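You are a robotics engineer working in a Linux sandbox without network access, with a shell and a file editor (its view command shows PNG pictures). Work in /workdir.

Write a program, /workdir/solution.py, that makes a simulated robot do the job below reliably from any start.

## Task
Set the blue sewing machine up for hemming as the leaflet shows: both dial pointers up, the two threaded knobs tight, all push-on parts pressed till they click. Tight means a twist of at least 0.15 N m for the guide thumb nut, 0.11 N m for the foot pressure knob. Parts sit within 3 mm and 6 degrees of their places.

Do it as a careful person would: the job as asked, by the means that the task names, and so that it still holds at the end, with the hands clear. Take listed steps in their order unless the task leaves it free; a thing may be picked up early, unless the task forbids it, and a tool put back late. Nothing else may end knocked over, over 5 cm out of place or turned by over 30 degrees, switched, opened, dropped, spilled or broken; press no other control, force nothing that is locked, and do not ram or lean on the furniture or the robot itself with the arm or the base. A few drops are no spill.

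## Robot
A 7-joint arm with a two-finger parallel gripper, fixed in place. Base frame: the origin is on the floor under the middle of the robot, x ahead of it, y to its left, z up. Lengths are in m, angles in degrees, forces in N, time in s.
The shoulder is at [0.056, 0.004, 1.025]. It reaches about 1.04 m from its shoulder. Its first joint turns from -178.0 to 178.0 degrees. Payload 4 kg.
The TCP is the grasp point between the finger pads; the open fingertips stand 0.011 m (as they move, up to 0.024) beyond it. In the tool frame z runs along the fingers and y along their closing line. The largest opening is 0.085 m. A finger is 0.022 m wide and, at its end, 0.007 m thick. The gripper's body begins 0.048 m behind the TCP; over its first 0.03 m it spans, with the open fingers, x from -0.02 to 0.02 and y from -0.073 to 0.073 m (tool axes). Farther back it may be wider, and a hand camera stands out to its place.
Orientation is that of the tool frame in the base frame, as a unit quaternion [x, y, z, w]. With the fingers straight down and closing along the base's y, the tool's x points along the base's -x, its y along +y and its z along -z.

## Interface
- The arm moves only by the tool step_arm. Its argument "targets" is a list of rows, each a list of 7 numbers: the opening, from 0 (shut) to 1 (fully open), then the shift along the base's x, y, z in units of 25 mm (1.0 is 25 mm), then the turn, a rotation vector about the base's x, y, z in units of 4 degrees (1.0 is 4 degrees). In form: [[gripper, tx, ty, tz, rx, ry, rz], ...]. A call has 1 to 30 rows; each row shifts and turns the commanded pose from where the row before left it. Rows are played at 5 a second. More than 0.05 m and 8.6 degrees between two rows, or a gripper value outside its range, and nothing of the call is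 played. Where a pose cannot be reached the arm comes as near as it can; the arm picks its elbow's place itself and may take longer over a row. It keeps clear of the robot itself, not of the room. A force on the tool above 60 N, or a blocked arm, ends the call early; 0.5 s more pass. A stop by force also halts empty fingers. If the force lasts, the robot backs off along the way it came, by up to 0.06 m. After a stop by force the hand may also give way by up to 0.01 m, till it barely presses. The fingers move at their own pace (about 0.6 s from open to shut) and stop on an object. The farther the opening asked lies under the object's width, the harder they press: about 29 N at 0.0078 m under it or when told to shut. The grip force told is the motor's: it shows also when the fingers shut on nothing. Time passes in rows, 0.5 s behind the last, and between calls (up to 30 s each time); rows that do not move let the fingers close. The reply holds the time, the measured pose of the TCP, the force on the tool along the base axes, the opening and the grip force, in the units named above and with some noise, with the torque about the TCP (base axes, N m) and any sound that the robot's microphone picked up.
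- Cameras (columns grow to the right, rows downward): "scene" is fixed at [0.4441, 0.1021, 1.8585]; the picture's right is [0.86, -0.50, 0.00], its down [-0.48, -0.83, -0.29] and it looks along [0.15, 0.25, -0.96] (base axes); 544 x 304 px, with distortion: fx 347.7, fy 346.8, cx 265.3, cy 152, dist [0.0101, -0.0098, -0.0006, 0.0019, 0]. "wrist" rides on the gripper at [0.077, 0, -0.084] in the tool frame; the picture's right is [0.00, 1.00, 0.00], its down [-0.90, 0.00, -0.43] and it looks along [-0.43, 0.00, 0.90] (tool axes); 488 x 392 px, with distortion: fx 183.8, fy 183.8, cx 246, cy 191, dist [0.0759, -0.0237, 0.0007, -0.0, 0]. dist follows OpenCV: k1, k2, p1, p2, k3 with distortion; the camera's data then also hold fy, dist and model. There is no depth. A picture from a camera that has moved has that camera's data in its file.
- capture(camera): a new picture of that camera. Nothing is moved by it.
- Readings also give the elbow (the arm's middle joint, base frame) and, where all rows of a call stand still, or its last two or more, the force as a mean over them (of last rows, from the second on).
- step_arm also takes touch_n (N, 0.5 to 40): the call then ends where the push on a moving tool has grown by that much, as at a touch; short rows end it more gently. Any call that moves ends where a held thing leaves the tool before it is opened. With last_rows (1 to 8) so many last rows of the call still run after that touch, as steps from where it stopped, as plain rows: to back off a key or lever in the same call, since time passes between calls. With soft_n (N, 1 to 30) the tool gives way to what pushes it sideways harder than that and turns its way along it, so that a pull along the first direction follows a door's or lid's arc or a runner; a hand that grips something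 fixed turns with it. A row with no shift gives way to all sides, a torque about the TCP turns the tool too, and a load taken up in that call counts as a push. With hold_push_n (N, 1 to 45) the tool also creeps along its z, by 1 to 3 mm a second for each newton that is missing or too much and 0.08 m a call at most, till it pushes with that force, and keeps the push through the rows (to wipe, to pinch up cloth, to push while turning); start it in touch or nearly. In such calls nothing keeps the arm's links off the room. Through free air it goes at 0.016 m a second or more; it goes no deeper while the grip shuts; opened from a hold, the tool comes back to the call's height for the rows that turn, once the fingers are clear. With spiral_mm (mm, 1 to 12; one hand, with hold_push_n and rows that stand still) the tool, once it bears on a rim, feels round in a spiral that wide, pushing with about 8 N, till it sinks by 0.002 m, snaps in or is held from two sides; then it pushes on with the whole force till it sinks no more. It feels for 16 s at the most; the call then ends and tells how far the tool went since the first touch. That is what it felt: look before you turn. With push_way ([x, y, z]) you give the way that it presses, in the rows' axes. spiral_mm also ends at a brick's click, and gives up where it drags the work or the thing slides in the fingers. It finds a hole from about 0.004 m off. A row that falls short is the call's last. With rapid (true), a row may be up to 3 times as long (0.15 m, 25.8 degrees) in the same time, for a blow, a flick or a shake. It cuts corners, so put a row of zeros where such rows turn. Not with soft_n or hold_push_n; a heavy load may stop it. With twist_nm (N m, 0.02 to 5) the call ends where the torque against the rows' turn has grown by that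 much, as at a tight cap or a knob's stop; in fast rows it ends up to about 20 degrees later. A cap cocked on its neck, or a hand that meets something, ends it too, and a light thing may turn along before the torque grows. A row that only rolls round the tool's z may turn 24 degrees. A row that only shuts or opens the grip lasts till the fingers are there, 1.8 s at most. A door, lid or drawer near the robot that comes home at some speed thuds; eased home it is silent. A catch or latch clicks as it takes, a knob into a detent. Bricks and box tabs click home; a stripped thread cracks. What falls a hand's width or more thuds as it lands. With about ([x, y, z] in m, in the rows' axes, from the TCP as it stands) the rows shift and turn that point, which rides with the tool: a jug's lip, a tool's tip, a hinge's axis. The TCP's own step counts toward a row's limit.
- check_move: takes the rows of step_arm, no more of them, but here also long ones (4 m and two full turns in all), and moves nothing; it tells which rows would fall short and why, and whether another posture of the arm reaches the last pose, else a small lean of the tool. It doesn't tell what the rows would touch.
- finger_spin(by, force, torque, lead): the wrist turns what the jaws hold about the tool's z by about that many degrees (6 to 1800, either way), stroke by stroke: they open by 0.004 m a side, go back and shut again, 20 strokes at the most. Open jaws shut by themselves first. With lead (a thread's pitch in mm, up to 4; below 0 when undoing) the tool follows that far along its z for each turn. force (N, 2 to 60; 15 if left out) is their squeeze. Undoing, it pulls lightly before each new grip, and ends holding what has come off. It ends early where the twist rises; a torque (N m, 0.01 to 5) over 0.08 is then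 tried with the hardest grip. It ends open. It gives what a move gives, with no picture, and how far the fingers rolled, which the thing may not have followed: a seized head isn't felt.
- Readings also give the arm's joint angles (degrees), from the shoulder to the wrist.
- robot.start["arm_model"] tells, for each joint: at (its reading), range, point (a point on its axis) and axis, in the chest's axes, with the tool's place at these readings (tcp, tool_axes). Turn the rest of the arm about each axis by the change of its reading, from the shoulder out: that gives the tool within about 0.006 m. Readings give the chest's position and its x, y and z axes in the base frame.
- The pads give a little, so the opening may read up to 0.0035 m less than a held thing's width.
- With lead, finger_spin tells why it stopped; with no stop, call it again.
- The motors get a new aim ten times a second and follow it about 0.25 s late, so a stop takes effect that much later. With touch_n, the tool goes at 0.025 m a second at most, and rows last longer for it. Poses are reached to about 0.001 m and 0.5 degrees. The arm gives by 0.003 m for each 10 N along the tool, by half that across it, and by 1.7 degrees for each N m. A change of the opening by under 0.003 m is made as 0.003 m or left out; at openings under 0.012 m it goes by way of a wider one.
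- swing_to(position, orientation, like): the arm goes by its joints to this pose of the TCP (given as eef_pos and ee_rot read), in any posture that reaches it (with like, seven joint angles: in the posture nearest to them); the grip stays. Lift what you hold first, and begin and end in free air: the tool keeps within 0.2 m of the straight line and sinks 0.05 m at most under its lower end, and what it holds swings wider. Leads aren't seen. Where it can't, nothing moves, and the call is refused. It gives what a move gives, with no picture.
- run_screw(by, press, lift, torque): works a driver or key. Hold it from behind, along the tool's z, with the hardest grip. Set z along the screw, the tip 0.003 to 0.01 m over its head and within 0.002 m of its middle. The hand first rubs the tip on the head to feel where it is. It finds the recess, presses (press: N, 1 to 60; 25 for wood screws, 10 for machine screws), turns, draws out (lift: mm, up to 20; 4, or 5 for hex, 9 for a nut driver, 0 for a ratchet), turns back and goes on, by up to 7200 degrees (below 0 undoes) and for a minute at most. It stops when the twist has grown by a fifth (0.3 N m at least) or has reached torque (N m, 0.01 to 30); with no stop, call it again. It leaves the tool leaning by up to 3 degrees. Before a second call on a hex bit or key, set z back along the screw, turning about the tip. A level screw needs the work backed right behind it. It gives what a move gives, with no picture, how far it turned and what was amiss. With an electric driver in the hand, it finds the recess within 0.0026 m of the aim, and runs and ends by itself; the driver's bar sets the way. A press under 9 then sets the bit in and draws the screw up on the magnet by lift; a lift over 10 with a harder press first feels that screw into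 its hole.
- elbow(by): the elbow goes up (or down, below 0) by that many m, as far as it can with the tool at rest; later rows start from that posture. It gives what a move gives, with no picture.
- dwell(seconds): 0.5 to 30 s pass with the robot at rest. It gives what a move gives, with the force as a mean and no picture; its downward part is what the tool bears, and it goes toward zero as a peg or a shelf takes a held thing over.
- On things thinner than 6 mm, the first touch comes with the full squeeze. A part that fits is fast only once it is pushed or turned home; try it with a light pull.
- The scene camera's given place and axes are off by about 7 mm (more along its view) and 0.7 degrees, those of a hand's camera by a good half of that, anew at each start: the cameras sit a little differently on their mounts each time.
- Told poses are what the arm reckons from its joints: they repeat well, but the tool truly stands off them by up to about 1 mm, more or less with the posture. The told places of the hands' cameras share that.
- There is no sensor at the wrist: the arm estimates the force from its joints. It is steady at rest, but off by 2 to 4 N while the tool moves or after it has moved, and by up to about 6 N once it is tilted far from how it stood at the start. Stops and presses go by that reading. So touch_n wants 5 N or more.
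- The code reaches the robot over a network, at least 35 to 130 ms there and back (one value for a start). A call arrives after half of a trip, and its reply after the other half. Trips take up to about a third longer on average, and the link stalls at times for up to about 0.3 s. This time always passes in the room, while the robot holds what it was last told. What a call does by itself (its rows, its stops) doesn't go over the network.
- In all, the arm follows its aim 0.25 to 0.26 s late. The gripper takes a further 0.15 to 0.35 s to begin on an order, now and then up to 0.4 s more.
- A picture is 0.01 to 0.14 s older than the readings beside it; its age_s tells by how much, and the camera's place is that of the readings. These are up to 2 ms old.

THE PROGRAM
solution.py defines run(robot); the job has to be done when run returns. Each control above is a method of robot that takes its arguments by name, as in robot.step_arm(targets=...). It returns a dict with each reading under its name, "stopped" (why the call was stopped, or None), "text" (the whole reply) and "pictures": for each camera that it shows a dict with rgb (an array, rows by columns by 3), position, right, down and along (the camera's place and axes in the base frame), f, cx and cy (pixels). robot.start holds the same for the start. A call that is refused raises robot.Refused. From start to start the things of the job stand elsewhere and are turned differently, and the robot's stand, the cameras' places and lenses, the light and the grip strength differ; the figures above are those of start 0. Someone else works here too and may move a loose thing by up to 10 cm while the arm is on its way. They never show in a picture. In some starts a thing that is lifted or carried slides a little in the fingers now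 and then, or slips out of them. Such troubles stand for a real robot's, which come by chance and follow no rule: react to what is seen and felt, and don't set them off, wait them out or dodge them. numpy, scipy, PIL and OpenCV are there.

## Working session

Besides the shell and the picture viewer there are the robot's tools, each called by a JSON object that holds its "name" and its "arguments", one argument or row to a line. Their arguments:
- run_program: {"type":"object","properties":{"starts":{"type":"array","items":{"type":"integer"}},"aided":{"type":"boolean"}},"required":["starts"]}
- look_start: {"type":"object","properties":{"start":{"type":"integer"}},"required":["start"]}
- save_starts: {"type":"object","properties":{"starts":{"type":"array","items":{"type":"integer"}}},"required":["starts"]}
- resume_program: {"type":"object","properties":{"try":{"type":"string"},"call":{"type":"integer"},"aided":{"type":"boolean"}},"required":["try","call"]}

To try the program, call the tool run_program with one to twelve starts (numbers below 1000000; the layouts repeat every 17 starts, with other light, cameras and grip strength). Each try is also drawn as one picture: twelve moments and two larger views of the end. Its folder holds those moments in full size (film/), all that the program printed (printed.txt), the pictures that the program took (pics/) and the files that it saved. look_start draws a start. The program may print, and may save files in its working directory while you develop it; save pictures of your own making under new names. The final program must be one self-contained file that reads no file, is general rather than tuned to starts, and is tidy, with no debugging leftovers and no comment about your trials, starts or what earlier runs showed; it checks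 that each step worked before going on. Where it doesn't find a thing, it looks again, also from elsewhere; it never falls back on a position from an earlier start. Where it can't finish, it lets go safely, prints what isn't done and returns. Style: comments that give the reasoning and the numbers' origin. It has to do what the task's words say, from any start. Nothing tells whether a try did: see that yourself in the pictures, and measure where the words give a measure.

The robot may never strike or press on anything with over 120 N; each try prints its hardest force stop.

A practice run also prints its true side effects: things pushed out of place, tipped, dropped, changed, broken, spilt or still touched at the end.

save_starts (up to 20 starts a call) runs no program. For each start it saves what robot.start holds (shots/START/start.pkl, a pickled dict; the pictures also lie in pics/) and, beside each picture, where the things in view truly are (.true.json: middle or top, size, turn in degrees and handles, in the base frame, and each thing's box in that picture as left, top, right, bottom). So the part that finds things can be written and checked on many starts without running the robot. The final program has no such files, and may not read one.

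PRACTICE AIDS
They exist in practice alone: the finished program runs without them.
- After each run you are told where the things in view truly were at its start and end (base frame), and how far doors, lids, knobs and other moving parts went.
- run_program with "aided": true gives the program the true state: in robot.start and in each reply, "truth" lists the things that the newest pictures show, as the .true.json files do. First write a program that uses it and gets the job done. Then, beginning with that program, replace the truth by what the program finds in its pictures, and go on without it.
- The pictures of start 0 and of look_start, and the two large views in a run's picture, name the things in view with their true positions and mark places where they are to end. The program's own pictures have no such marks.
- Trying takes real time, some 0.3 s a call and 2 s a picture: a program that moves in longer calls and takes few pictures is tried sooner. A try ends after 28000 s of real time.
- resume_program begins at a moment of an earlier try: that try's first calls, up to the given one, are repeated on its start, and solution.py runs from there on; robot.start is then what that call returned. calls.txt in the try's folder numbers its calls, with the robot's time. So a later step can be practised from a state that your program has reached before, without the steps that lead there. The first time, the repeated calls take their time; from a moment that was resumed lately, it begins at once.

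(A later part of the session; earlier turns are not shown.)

```bash
cd /workdir; wc -l src/*; cat dev/build.sh; cat dev/tail.py
```

```text
   270 src/a_geometry.py
    43 src/b_model.py
   253 src/c_motion.py
   224 src/d_vision.py
   242 src/e_parts.py
    84 src/f_sight.py
   149 src/f_tfinder.py
   100 src/g_plan.py
   256 src/h_lookout.py
   329 src/i_handler.py
   242 src/j_job.py
  2192 total
#!/bin/bash
# build.sh [dev tail]: concatenates src/*.py (+ a dev tail) into solution.py
cd /workdir; cat src/*.py "$@" > solution.py

import pickle,re,traceback
np.set_printoptions(suppress=True,linewidth=200,legacy="1.25")
SKIP=True
class Tap:
    def __init__(s,robot,dev): s.r=robot; s.last=None; s.start=robot.start; s.Refused=robot.Refused; s.dev=dev
    def __getattr__(s,c):
        def f(**a):
            d=s.dev
            try: R=getattr(s.r,c)(**a)
            except s.Refused as e: d.note('REFUSED',c,str(e)[:60]); raise
            if c=='capture': s.last=R; return R
            t=[l for l in R['text'].split('\n') if not re.match(r'(time_s|eef_pos|ee_rot|wrist_force|torque|finger_gap|finger_force|joint angles|elbow|joints allow a turn about the tool.s z of|chest \w+|mean force):',l)]
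            T=shift(R['eef_pos']); T[:3,:3]=Rotation.from_quat(R['ee_rot']).as_matrix()
            d.calls.append(dict(c=c,opt={k:v for k,v in a.items() if k not in('targets','like','position','orientation')},rows=a.get('targets'),pos=a.get('position'),like=a.get('like'),n=len(a.get('targets',[])),t=R['time_s'],tool=T,F=R['wrist_force'],T=R['torque'],gap=R['finger_gap'],ff=R['finger_force'],text=' '.join(t),stack='/'.join(d.stack),part=d.part and d.part.name,q=np.array(R['joint angles'])))
            return R
        return f
class Dev(Job):
    def __init__(s,robot):
        super().__init__(Tap(robot,s)); s.log=[]; s.calls=[]; s.stack=['s']; s.part=None; s.lines=[]; s.sights=[]
    def note(s,*a): s.lines.append(f"{s.reading['time_s']:.0f} "+' '.join(map(str,a)))
    def snap(s):
        v=super().snap(); r=s.robot.last
        s.log.append(dict(tag='/'.join(s.stack),part=s.part and s.part.name,pic=r['pictures']['wrist'],reading={k:v for k,v in s.reading.items() if k!='pictures'},truth=r.get('truth'),places={p.name:T for p,T in s.places.items()},held=s.held and s.held.name,grasp=s.held and s.carry.grasp,fitted=[p.name for p in s.fitted]))
        v.index=len(s.log)-1
        return v
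    def truth(s,p):
        for e in s.log[::-1][:20]:
            if 'search' not in e['tag']: return None
            t=next((t for t in e['truth'] or [] if t['name']==p.name),None)
            if t: return t
    def fit(s,p):
        s.part=p
        try: super().fit(p)
        except Trouble as t:
            s.note('TROUBLE',p.name,t)
            if SKIP and 'not found' in str(t): print('SKIP',p.name); s.clicked.add(p); return
            raise
        s.stack.append('check'); s.snap(); s.stack.pop()
    def see_through(s,name,*a):
        r=super().see_through(name,*a)
        if not r: print('FAILED',name); s.clicked|={p for p in PARTS if p.name==name}
        return r or SKIP
    def feel(s,p,t):
        h=super().feel(p,t); s.note('HEIGHT',p.name,round(h*1e3,1)); return h
    def turn_in_hand(s):
        a=super().turn_in_hand(); s.note('TURN',s.held.name,round(a,1)); return a
    def look_again(s,p,e):
        r=super().look_again(p,e)
        if r: s.log[-1]['earlier']=e.index
        return r
    def say(s,b,p):
        P=inverse(s.machine)@b.pose@b.part.inner
        return f"{(apply(inverse(s.machine),b.middle)*1e3).round().astype(int)} t{angle_between(P[:3,2],Z):.0f} s{b.score:.2f}"
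    def sightings(s,p,views,where,within):
        r=super().sightings(p,views,where,within)
        s.sights.append(dict(part=p.name,views=[v.index for v in views],where=where,within=within,found=[(b.pose@b.part.inner,b.score) for b in r[:3]],t=s.reading['time_s'],truth=s.truth(p)))
        s.note('SIGHT',p.name,len(views),' | '.join(s.say(b,p) for b in r[:2])); return r
    def accept(s,p,b):
        t=s.truth(p); s.note('ACCEPT',p.name,s.say(b,p),'truth',t and ((apply(inverse(s.machine),t['centre'])*1e3).round().astype(int),t['tilt'])); super().accept(p,b)
    def move(s,p,o):
        if s.setbacks: s.note('MOVE',p.name)
        super().move(p,o)
def wrap_(name):
    f=getattr(Dev,name)
    def g(s,*a,**k):
        s.stack.append(name)
        try: return f(s,*a,**k)
        finally: s.stack.pop()
    setattr(Dev,name,g)
for n_ in ('pick','insert','press_home','feel','screw','wind','search','look_closer','put_down','drag_cover','make_way','travel','get_clear'): wrap_(n_)
DEV=Dev
def run(robot):
    d=DEV(robot)
    try: d.run()
    except Exception as e: print(d.part and d.part.name,traceback.format_exc()[-500:])
    finally: pickle.dump(dict(log=d.log,calls=d.calls,lines=d.lines,sights=d.sights,first={p.name:T for p,T in d.first_places.items()},machine=d.machine,mount=d.mount,table=d.table,start={k:v for k,v in robot.start.items() if k!='pictures'}),open('log.pkl','wb'))
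```

```bash
cd /workdir; cat src/i_handler.py
```

```text
# ---------------------------------------------------------- handling the parts

# Fingertip corners in two of the top cover's holes can draw it over the table.
IN_HOLES = Hold(0.061, 0.009, (-90, 90), -0.01, 0, on_corner=True)
STEEP_LEANS = tuple(range(-60, 46, 15))  # two of them can add up to a quarter turn
# Places round the machine, in its frame, by which a part can be carried low over the table.
LOW_ROAD = ((-0.29, 0.0), (-0.27, -0.17), (-0.12, -0.19), (0.04, -0.19), (0.21, -0.17), (0.24, 0.0))


class Handler(Lookout):
    """Picks parts up, and moves them to where they can be gripped as their seats need it."""

    def __init__(self, robot):
        super().__init__(robot)
        self.held = None  # the part in the fingers
        self.carry = None  # how it is held, and where it can go
        self.origin = None  # its pose before it was taken
        self.inside = None  # in a narrow place: the pose that the hand came for, and the way out
        self.clicked = set()  # the parts that have clicked home
        self.setbacks = 0  # in the present step
        self.chance = np.random.default_rng(0)

    def call(self, control, **arguments):
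        """Any reply may tell that a part has clicked, has popped off, or has left the fingers."""
        stopped = super().call(control, **arguments)
        for sound in re.findall(r"\b(snap|pop)\b", self.reading["text"]):
            sources = [part for part in PARTS if part.clicks and part in (self.held, *self.fitted)
                       and (part in self.clicked) == (sound == "pop")]
            sources.sort(key=lambda part: np.linalg.norm((self.machine @ part.seat - self.tool)[:3, 3]))
            self.clicked ^= set(sources[:1])
        if self.held and ("left the tool" in self.reading["text"] or not self.holding()):
            part, pose = self.held, self.held_pose
            self.held, self.load = None, []
            if self.on_pin(part, pose, 0.003 if part.feel else -0.003):
                self.take_as_fitted(part)  # in doubt, a touch will tell
            else:
                self.lose(part, pose)
            self.grip(self.carry.width + RELEASE_PLAY)
            raise Trouble("it slipped out of the fingers")
        return stopped

    @property
    def held_pose(self):
        return self.tool @ inverse(self.carry.grasp)

    def holding(self):
        """The pads give a little, so the gap may read up to 3.5 mm under the part's width."""
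        return -min(0.004, 0.7 * self.carry.width) < self.gap - self.carry.width < 0.003

    def toll(self, q):
        """A small part is carried low, level and well inside the table's edge."""
        if not self.held:
            return super().toll(q)
        poses = inverse(self.machine) @ self.arm.forward(q)[0] @ inverse(self.carry.grasp)
        return (poses[:, 2, 3] / 0.1 + np.minimum(angle_between(poses[:, :3, 2], Z) / 20, 2)
                + np.clip(-0.22 - poses[:, 1, 3], 0, 0.1) / 0.005)

    def junctions(self, ends):
        postures = super().junctions(ends)
        if self.held:
            spots = apply(self.machine, np.c_[LOW_ROAD, np.full(len(LOW_ROAD), 0.12)])
            for q, tool in zip(ends, self.arm.forward(ends)[0]):
                swing = heading(spots - self.arm.shoulder) - heading(tool[:3, 3] - self.arm.shoulder)
                tools = turn(Z, swing) @ tool
                tools[:, :3, 3] = spots
                found = self.arm.refine(q + np.outer(swing, np.eye(7)[0]), tools, 12)
                postures += list(found[(found[:, 3] > 16) & (np.abs(found[:, 0]) < 125)])
        return postures

    def varied(self, options):
        """The cheapest options first; after setbacks, dearer ones get their turn as well."""
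        return sorted(options, key=lambda option: option.cost + self.setbacks * self.chance.random())

    def go_before(self, options):
        """Travel to the beginning of the first of these approaches that the arm can get to."""
        for approach in options[:5]:
            if not self.held:
                self.grip(min(approach.gap, self.opening))
            if self.travel(self.solids(), shift(approach.way) @ approach.tool, approach.posture):
                if not self.held:
                    self.grip(approach.gap)
                return approach
        raise Trouble("there is no free way for the arm")

    def come_in(self, target, way, touch=8, early=0.012, beyond=0.0):
        """Go to a tool pose against `way`, the last of it by a light touch. Gives how much is left."""
        axis, self.inside = unit(way), (target, way)
        near = shift(early * axis) @ target
        if not self.warily(near, 13):
            self.reach(near, tries=1, touch_n=16)
            self.straight(shift(-beyond * axis) @ target, 0.004, touch_n=touch)
        return (self.tool[:3, 3] - target[:3, 3]) @ axis

    def back_out(self):
        """Leave a narrow place by the way in. A held part that is stuck there is let go."""
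        if self.inside:
            (target, way), part = self.inside, self.held
            out = shift(way + (target - self.tool)[:3, 3] @ unit(way) * unit(way)) @ self.tool
            if not part:
                self.straight(out)
            elif self.warily(out, 18):
                self.let_go(self.held_pose)
                self.doubt(part)
                raise Trouble("it is stuck")
            self.inside = None

    def bear(self, axis, force, rows=5, **options):
        """Press against an axis with this force."""
        return self.rest(rows, hold_push_n=force, push_way=(-axis).tolist(), **options)

    def confirm(self, part):
        """Look at a part from over it. If it still lies as planned, gives the small change
        from its planned to its exact pose."""
        planned, pose = self.places[part], self.spot_again(part, self.snap())
        if pose is None:
            self.doubt(part)
            raise Trouble("it was not where it had been seen")
        self.places[part] = pose
        if np.abs(apply(pose, part.points) - apply(planned, part.points)).max() > 0.005:
            raise Trouble("it has shifted")
        return pose @ inverse(planned)

    def pick(self, part, options):
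        """Take a part by the best of these carries that the arm can get to."""
        options = self.varied(options)
        approach = self.go_before([carry.pick for carry in options])
        carry = next(carry for carry in options if carry.pick is approach)
        tool = self.confirm(part) @ approach.tool
        left = self.come_in(tool, approach.way)
        if left > 0.003 * min(1 + self.setbacks, 4):  # in the end, a shallow grip is better than none
            if left < part.height + 0.005:
                self.doubt(part)
            raise Trouble("the fingers met something above it")
        self.grip(0.0)
        # The pads centre the part between them; along them it stays where the hand came to rest.
        off = shift((inverse(tool) @ self.tool)[:3, 3] * [1, 0, 1])
        self.carry = replace(carry, grasp=carry.grasp @ off,
                             places=[replace(place, tool=place.tool @ off) for place in carry.places])
        if not self.holding():
            self.doubt(part)
            raise Trouble("the fingers did not get hold of it")
        self.held, self.origin = part, self.places.pop(part)
        self.load = part.at(inverse(self.carry.grasp))
        self.back_out()

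    def let_go(self, pose):
        """Open the fingers on the held part, which stays at this pose, and draw back."""
        self.places[self.held] = pose
        self.held, self.load = None, []
        self.grip(self.carry.width + RELEASE_PLAY)
        self.back_out()

    def put_down(self, places):
        part, approach = self.held, self.go_before(places)
        pose = approach.tool @ inverse(self.carry.grasp)
        left = self.come_in(approach.tool, approach.way, 6, 0.025, 0.001)
        if 0.005 < left < 0.015 and part in PEGGED:
            self.bear(Z, 8, 10, spiral_mm=4)  # its peg has missed the hole in the rack
        self.let_go(pose)
        # If it has slid in the fingers, or was not let go at rest, it has to be looked for.
        if (left > 0.005 or not self.lies_level(part)
                or self.stance(part)[1][2, 3] > self.machine[2, 3] + part.rests + 0.003):
            self.lose(part, pose)

    def put_back(self):
        """Put the held part where it came from if it lay well there, or else on a free spot."""
        back = replace(self.carry.pick, cost=10.0 * (not self.lies_level(self.held, self.origin)),
                       tool=self.origin @ self.carry.grasp)
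        self.put_down(self.varied([back] + self.landings(self.held, self.carry.grasp, self.carry.width)[:4]))

    def move(self, part, options):
        self.pick(part, options)
        self.put_down(self.carry.places)

    def free_spots(self, part):
        """Places on the table for a part, the most open and the best within reach first."""
        spots = level_grid(self.machine, (-0.42, 0.27), (-0.235, 0.1), 0.025).reshape(-1, 3)
        room = (distance_to(self.solids(but=part)[1:], spots + 0.005 * Z)
                - max(stance.radius for stance in STANCES[part]))
        stretch = np.linalg.norm((spots - self.arm.shoulder)[:, :2], axis=1)
        order = np.argsort(((stretch - 0.52) / 0.15) ** 2 - np.minimum(room, 0.07) / 0.02)
        chosen = []
        for spot in spots[order][room[order] > 0.02]:
            if all(np.linalg.norm(spot - other) > 0.06 for other in chosen):
                chosen.append(spot)
        return chosen[:10]

    def seatings(self, part, choice):
        """The approaches by which a part can be brought to its seat."""
        end = self.machine @ part.seat @ shift(part.drop * Z)
        return approaches(self, self.solids(but=part), end, part.entry + STANDOFF - part.drop,
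                          RELEASE_PLAY, choice)

    def landings(self, part, grasp, width, sideways=False):
        """The approaches that let a part down on a free spot, so nearly upright that it falls
        on its foot. From upside down that takes two turns, with a rest `sideways` between them."""
        body, choice = part.points, []
        tipping = np.degrees(np.arctan2(body[body[:, 2] < 1e-4, 0].max(), body[:, 2].mean()))
        for lean in STEEP_LEANS:
            tool = pointing_down(0.0, lean)
            pose = tool @ inverse(grasp)
            tilt, points = angle_between(pose[:3, 2], Z), apply(pose, body)
            if tilt < 0.85 * tipping or (sideways and abs(tilt - part.falls[0]) < 4):
                lowest = min(points[:, 2].min(), apply(tool, cloud(fingers(width)))[:, 2].min() - 0.002)
                tool = shift(-np.r_[points[:, :2].mean(0), lowest]) @ tool
                choice.append(replace(spun(tool, width), cost=(lean / 56) ** 2 + tilt / 20))
        for spot in self.free_spots(part) if choice else ():
            places = listed(approaches(self, self.solids(but=part), shift(spot), 0.04, RELEASE_PLAY, choice))
            if places:
                return places
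        return []

    def onward(self, part, pose, seatings):
        """The carries that take a part on from this pose: to its seat or, if it has fallen over,
        back onto its foot. The pegged parts do not stand, and are fitted as they lie."""
        solids, (stance, frame) = self.solids(but=part), self.stance(part, pose)
        if stance is part:
            return carries(part, approaches(self, solids, pose, HOVER, PICK_PLAY, seatings), seatings)
        picks = approaches(self, solids, frame, HOVER, PICK_PLAY, styles(stance.holds[:1], STEEP_LEANS))
        found = []
        for style, sides in picks.items():
            for side in sorted(sides, key=lambda side: sides[side].cost)[:2]:
                grasp = inverse(stance.inner) @ style.grasps[side]
                if part in PEGGED:
                    places = listed(self.seatings(part, [spun(grasp, style.width)]))
                else:
                    places = self.landings(part, grasp, style.width, stance is not STANCES[part][1])
                found += [Carry(style.width, grasp, sides[side], places)] * bool(places)
        return by_cost(found)

    def any_picks(self, part):
        """Ways to take a part just to move it: the usual ones first, then a much finer choice."""
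        solids, (stance, frame) = self.solids(but=part), self.stance(part)
        picks = approaches(self, solids, frame, HOVER, PICK_PLAY, styles(stance.holds, LEANS))
        fine = [replace(hold, sides=tuple(range(-180, 180, 6)), play=0.007)
                for hold in stance.holds[-1:] if hold.sides == ALL_ROUND]
        for roll in (0.0, 12.0, -12.0):
            if not picks:
                picks = approaches(self, solids, frame, 0.03, PICK_PLAY - 0.002,
                                   styles(fine, range(-66, 43, 6)), roll)
        return cheapest(picks, 6)

    def moves_aside(self, part, seatings=None):
        """The carries to a free spot; with `seatings`, to one from which the part can be taken on."""
        stance, picks, best = self.stance(part)[0], self.any_picks(part), (np.inf, [])
        for tried, spot in enumerate(self.free_spots(part) if picks else ()):
            for yaw in range(0, stance.look.turns or 1, 30):
                frame = flat_pose(*spot, yaw)
                found = carries(stance, picks, approaches(self, self.solids(but=part), frame, 0.04,
                                                          RELEASE_PLAY, picks))
                then = [0.0]
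                if found and seatings:
                    then = [carry.cost for carry in self.onward(part, frame @ stance.inner, seatings)]
                if found and then and found[0].places[0].cost + then[0] < best[0]:
                    best = found[0].places[0].cost + then[0], found
            if best[0] < 6 + tried:
                break
        return best[1]

    def cover_drags(self, seatings):
        """Ways to draw the top cover to where it can be gripped, the shortest first."""
        solids, pose = self.solids(but=COVER), self.places[COVER]
        choice = [Style(IN_HOLES.width, IN_HOLES.sides, IN_HOLES.grasps(lean, 0.002 * np.sign(lean)))
                  for lean in (-24, 24, -18, -35, 35)]
        starts = approaches(self, solids, pose, 0.04, 0.0, choice)
        for length in (0.015, 0.025, 0.035, 0.05, 0.07):
            for angle in (90, -90, 60, -60, 120, -120):
                way = length * (pose @ turn(Z, float(angle)))[:3, 0]
                swept = np.array([apply(shift(share * way) @ pose, COVER.points) for share in (0.5, 1)])
                if distance_to(solids[1:], swept).min() > 0.006:
                    ends = approaches(self, solids, shift(way) @ pose, 0.04, 0.0, starts)
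                    # The fingers have to lean the way they pull, or they would ride up out of the holes.
                    found = [carry for carry in carries(COVER, starts, ends) if carry.pick.tool[:3, 2] @ way < 0]
                    end = shift(way - 0.003 * unit(way)) @ pose
                    if found and any(carry.cost < 5 for carry in self.onward(COVER, end, seatings)):
                        yield found[0].pick, way

    def drag_cover(self, approach, way):
        self.go_before([approach])
        tool = self.confirm(COVER) @ approach.tool
        if self.come_in(tool, approach.way, 5) > 0.002:
            raise Trouble("the fingers missed its holes")
        self.straight(shift(way) @ self.tool, 0.005, touch_n=15)
        self.places[COVER] = shift((self.tool - tool)[:3, 3] * [1, 1, 0]) @ self.places[COVER]
        self.back_out()

    def free_without(self, part, others, seatings):
        """Whether the hand could take a part if these others were out of the way."""
        places = self.places
        self.places = {thing: pose for thing, pose in places.items() if thing not in others}
        picks = self.onward(part, places[part], seatings) if self.stance(part)[0] in PEGGED else self.any_picks(part)
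        self.places = places
        return bool(picks)

    def make_way(self, part, seatings):
        """Get a part into a place where it can be taken: move it, or else its neighbour."""
        found = self.moves_aside(part, cheapest(seatings, 4)) if self.stance(part)[0] not in PEGGED else []
        if found:
            return self.move(part, found)
        for drag in self.cover_drags(seatings) if part is COVER else ():
            return self.drag_cover(*drag)
        points = apply(self.places[part], part.points)
        gaps = {other: distance_to(other.at(pose), points).min() for other, pose in self.places.items()
                if other not in (part, RACK, *PEGGED, *self.fitted)}
        near = sorted((other for other in gaps if gaps[other] < 0.08), key=gaps.get)
        if self.setbacks > 2 or self.free_without(part, near, seatings):
            for other in sorted(near, key=lambda other: not self.free_without(part, [other], seatings)):
                found = self.moves_aside(other)
                if found:
                    return self.move(other, found)
        self.doubt(part)
        raise Trouble("the hand cannot get at it")

    def fetch(self, part):
        """Take a part so that it can be fitted. False if it first had to be moved or turned."""
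        seatings = self.seatings(part, styles(part.holds[:1], part.leans))
        if not seatings:
            raise Trouble("the hand cannot get to its seat")
        # The pose of a part that leans on something is known only roughly.
        found = self.onward(part, self.places[part], seatings) if self.lies_level(part) else []
        if not found:
            self.make_way(part, seatings)
        elif part in PEGGED or self.stance(part)[0] is part:
            self.pick(part, found)
        else:
            self.move(part, found)
        return self.held is part
```

```bash
cd /workdir; cat src/j_job.py
```

```text
# ------------------------------------------------------------------ the job

PITCH = 0.001  # of both threads, which are six turns long
STROKE_STEP = 7.5  # degrees a row
OVER_TOP = 0.002  # touches are planned to end this high, as the well's parts lie under its rim
SEATED = 0.0025  # inside the 3 mm that are allowed; a touch is good to about 1 mm


class Job(Handler):
    """Fits the parts one after the other."""

    def wiggle(self, axis, angle, force):
        """Turn the held part about its axis while leaning on it, which frees it where it binds."""
        middle = self.held_pose[:3, 3]
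        self.play(np.tile(np.r_[0, 0, 0, axis * angle / 3], (3, 1)), hold_push_n=force,
                  push_way=(-axis).tolist(), about=(middle - self.tool[:3, 3]).tolist())

    def turn_in_hand(self):
        """How far the held dial has turned as its knurls settled between the pads."""
        dial, view = self.held, self.snap()
        pose = view.tool @ inverse(self.carry.grasp)
        found, share = align([view], dial.outline, pose, freedom(0.002, 0.002, 0, 0, 0, 0.06),
                             dial.at(pose), (4, 2.5, 1.5, 1.5))
        return heading((inverse(pose) @ found)[:3, 0]) if share > 0.3 else 0.0

    def insert(self, part):
        """Slide the held part onto its pin or into its socket, and let go of it."""
        approach, grasp = self.go_before(self.varied(self.carry.places)), self.carry.grasp
        target, axis, entry = approach.tool @ inverse(grasp), unit(approach.way), part.entry - part.drop
        end = target @ turn(Z, -self.turn_in_hand() if part in DIALS else 0.0) @ grasp

        def left():
            return (self.tool[:3, 3] - end[:3, 3]) @ axis

        for width in (4, 7):
            if self.come_in(end, approach.way, 7, entry + 0.006, 0.004) > entry + 0.006:
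                raise Trouble("it touches too early")
            if left() > max(entry - 0.003, 0.002):
                self.bear(axis, 25 if part.clicks else 8, 10, spiral_mm=width)
            if part in self.clicked or left() < max(entry - 0.002, 0.002):
                break
        else:
            raise Trouble("it does not go in")
        if part.clicks:
            # Push fits need up to 24 N, and the force reading is up to 4 N off.
            for force in (12, 20, 27, 32):
                if part not in self.clicked:
                    self.bear(axis, force)
        else:
            # It may catch again on a shoulder farther down, or bind on one of two pins.
            for angle in (1.0, 2.0, 3.0) if part.keyed else (0.0,):
                if left() > 0.002:
                    self.bear(axis, 8, 10, spiral_mm=3)
                for share in (1, -2, 1) if angle else ():
                    if left() > 0.002:
                        self.wiggle(axis, share * angle, 7)
            if left() > 0.006:
                raise Trouble("it sticks on its way down")
        # A bent arm would spring forward as the fingers open, but a pull would undo a click.
        rest = 5 if part.clicks else 1
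        if self.force @ axis > rest + 4:
            self.bear(axis, rest, 4)
        self.fitted.append(part)
        self.let_go(target @ shift(-part.drop * Z))

    def touches(self, part):
        """The approaches that set the shut fingertips on a part that is on the machine."""
        x, z = part.feel
        along, aside = (x, 0.0) if part.keyed else (0.0, x)  # a round part can be felt all round
        tips = Hold(0.0, z + OVER_TOP, part.holds[0].sides, along, on_corner=True)
        choice = [Style(0.0, tips.sides, tips.grasps(lean, aside * np.sign(lean)), (lean / 40) ** 2)
                  for lean in LEANS if lean or not aside]
        options = listed(approaches(self, self.solids(but=part), self.places[part], 0.03, 0.0, choice))
        return self.varied(replace(option, cost=option.cost + apart(self.tool, option.tool) / 0.02) for option in options)

    def feel(self, part, touch):
        """Set the fingertips on a part. Gives how much higher it stands than it should."""
        height = self.come_in(touch.tool, touch.way, 7, 0.018, OVER_TOP + 0.005) + OVER_TOP
        if not -0.0035 < height < part.entry + 0.002:
            self.doubt(part)
            raise Trouble("the fingertips do not feel it in its place")
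        return height

    def take_off_again(self, part, height, reason):
        """Count a part that will not go home as a loose one, which lies this far over its seat."""
        self.fitted.remove(part)
        self.places[part] = self.places[part] @ shift(height * Z)
        raise Trouble(reason)

    def press_home(self, part):
        """Feel that a part is down; if it is not, press it till it clicks or rub it till it drops."""
        touch = self.go_before(self.touches(part))
        axis, height = unit(touch.way), self.feel(part, touch)
        for force in (14, 24, 32):
            if part.clicks and part not in self.clicked:
                self.bear(axis, force)
            elif not part.clicks and height > SEATED:
                self.bear(axis, force / 2, 10, spiral_mm=4)
                height = self.feel(part, touch)
        self.back_out()
        if not (part in self.clicked if part.clicks else height <= SEATED):
            self.take_off_again(part, height, "it does not go home")

    def stroke_plan(self, part):
        """The longest turn that the hand can give a knob: the tool's poses along it, clockwise and
        with the knob right down, and the approach to the first of them."""
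        seat, solids = self.machine @ part.seat, self.solids(but=part)
        # Pads that slip on a knob wander by some millimetres, so it has to lie well inside them: at
        # their middle or, if they lean much, over their lowest corner.
        hold = Hold(part.holds[0].width, part.height / 2 - 0.0037, tuple(np.arange(180, -180, -STROKE_STEP)))
        choice = [Style(hold.width, hold.sides,
                        replace(hold, on_corner=abs(lean) > 25).grasps(lean, 0.001 * np.sign(lean)), (lean / 56) ** 2)
                  for lean in (0, -12, 12, -24, 24, 30, -36)]
        options = approaches(self, solids, seat, 0.03, PICK_PLAY, choice)
        for rows in range(12, 3, -1):
            runs = [[sides.get((first + k) % len(hold.sides)) for k in range(rows + 1)]
                    for sides in options.values() for first in sides]
            runs = [run for run in runs if all(run)]
            if runs:
                strokes = np.array([[approach.tool for approach in run] for run in runs])
                postures, costs = self.rate(solids, strokes[:, ::2])
                costs += [max(approach.cost for approach in run) for run in runs]
                best = (costs + self.setbacks * self.chance.random(len(costs))).argmin()
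                if costs[best] < 8 or (np.isfinite(costs[best]) and rows <= 6):
                    return strokes[best], replace(runs[best][0], posture=postures[best])
        raise Trouble("the hand has no room to turn it")

    def wind(self, stroke, approach, height, turns):
        """Turn a knob that stands `height` over its seat, stroke by stroke, following it down."""
        sweep, floor = STROKE_STEP * (len(stroke) - 1) / 360, min(height, 0.0)
        axis = np.zeros(3)  # where the knob is felt to be, against where it is thought to be

        def pull(planned):
            """A hand that grips the knob is drawn to its middle along the closing line."""
            closing = unit(planned[:3, 1] * [1, 1, 0])
            return closing * np.clip(closing @ (self.tool[:3, 3] - planned[:3, 3] - axis), -0.002, 0.002)

        self.go_before([approach])
        if self.come_in(shift(height * Z) @ stroke[0], approach.way) > 0.004:
            raise Trouble("the fingers met something above it")
        reached = 0
        for _ in range(int(np.ceil(turns / sweep))):
            if reached:
                self.follow(shift(axis + height * Z) @ stroke[np.r_[reached:0:-1, 0, 0]])
            begin = self.tool
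            self.grip(0.0)
            axis += pull(stroke[0])
            heights = np.maximum(height - np.linspace(0, PITCH * sweep, len(stroke)), floor)
            stopped = self.follow((shift(axis + heights[:, None] * Z) @ stroke)[1:], begin)
            if stopped and "left the tool" not in stopped:  # pads that slip may be taken for a loss
                raise Trouble("the hand was stopped as it turned")
            if abs(self.gap + PICK_PLAY - approach.gap) > 0.002:
                raise Trouble("the pads did not keep hold of it")
            reached = np.argmin([angle_between(pose[:3, 1], self.tool[:3, 1]) for pose in stroke])
            axis += pull(stroke[reached])
            height = heights[reached]
            self.grip(approach.gap)
        self.back_out()

    def screw(self, part):
        """Run a knob down its thread and tighten it. The arm's torque reading is too rough to stop
        by, so the pads serve as a clutch: they slip on the knob at 0.17 N m or more. It is tight
        once it is down and the fingertips feel that a whole turn of the hand took it no lower."""
        stroke, approach = self.stroke_plan(part)
        touch = self.go_before(self.touches(part))
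        height, idle = self.feel(part, touch), 0
        self.back_out()
        if height > part.drop + 0.003:
            self.take_off_again(part, height, "it is not on its thread")
        for _ in range(8):
            self.wind(stroke, approach, height, max(height / PITCH, 1))
            self.go_before([touch])
            before, height = height, self.feel(part, touch)
            self.back_out()
            idle = idle + 1 if abs(before - height) < 0.35 * PITCH else 0
            if idle and height < idle * SEATED / 2:
                return
            if idle == 2:
                break
        raise Trouble("it does not run down its thread")

    def fit(self, part):
        """Bring a part to its seat from wherever it is by now, and check that it is home."""
        for _ in range(8):
            if part not in self.places:
                self.search(part)
            if part not in self.fitted and self.fetch(part):
                self.insert(part)
            if part in self.fitted:
                break
        else:
            raise Trouble("the hand cannot get at it")
        if part.twist:
            self.screw(part)
        elif part.feel and part not in self.clicked:
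            self.press_home(part)

    def get_clear(self):
        """After a setback: leave the narrow place, and put back what is still in the fingers."""
        if not self.held and self.opening == 0 and self.gap > 0.002:
            self.grip(self.gap + PICK_PLAY)
        if self.inside:
            self.dead_ends.append(self.inside[0])
        self.back_out()
        if self.setbacks and self.clearance(self.solids(), self.joints[None], self.hand_points)[0] < 0.002:
            self.straight(shift(0.03 * unit(Z - self.tool[:3, 2])) @ self.tool, touch_n=8)
        part = self.held
        if part:
            self.put_back()
            if self.setbacks > 1 and part in self.places:
                self.doubt(part)  # it may be upside down

    def withdraw(self):
        posture = high_posture(np.clip(self.joints[0], -100, 100), self.joints[6])
        if not self.travel(self.solids(), self.arm.forward(posture[None])[0][0], posture):
            raise Trouble("there is no free way for the arm")

    def see_through(self, name, step, *arguments):
        """Do a step, with more tries after setbacks. False if it could not be done."""
        for self.setbacks in range(8):
            try:
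                self.get_clear()
                step(*arguments)
                return True
            except (Trouble, self.robot.Refused) as trouble:
                print(f"{name}: {trouble}")
        return False

    def run(self):
        left = list(PARTS)
        if self.see_through("looking round", self.survey):
            while left and self.see_through(left[0].name, self.fit, left[0]):
                # A part that has popped off again meanwhile comes next.
                left = [part for part in PARTS if part in left[1:] or part.clicks and part not in self.clicked]
            self.see_through("taking the hand away", self.withdraw)
        print("Not done: " + ", ".join(part.name for part in left) if left else "The machine is set up.")


def run(robot):
    Job(robot).run()
```

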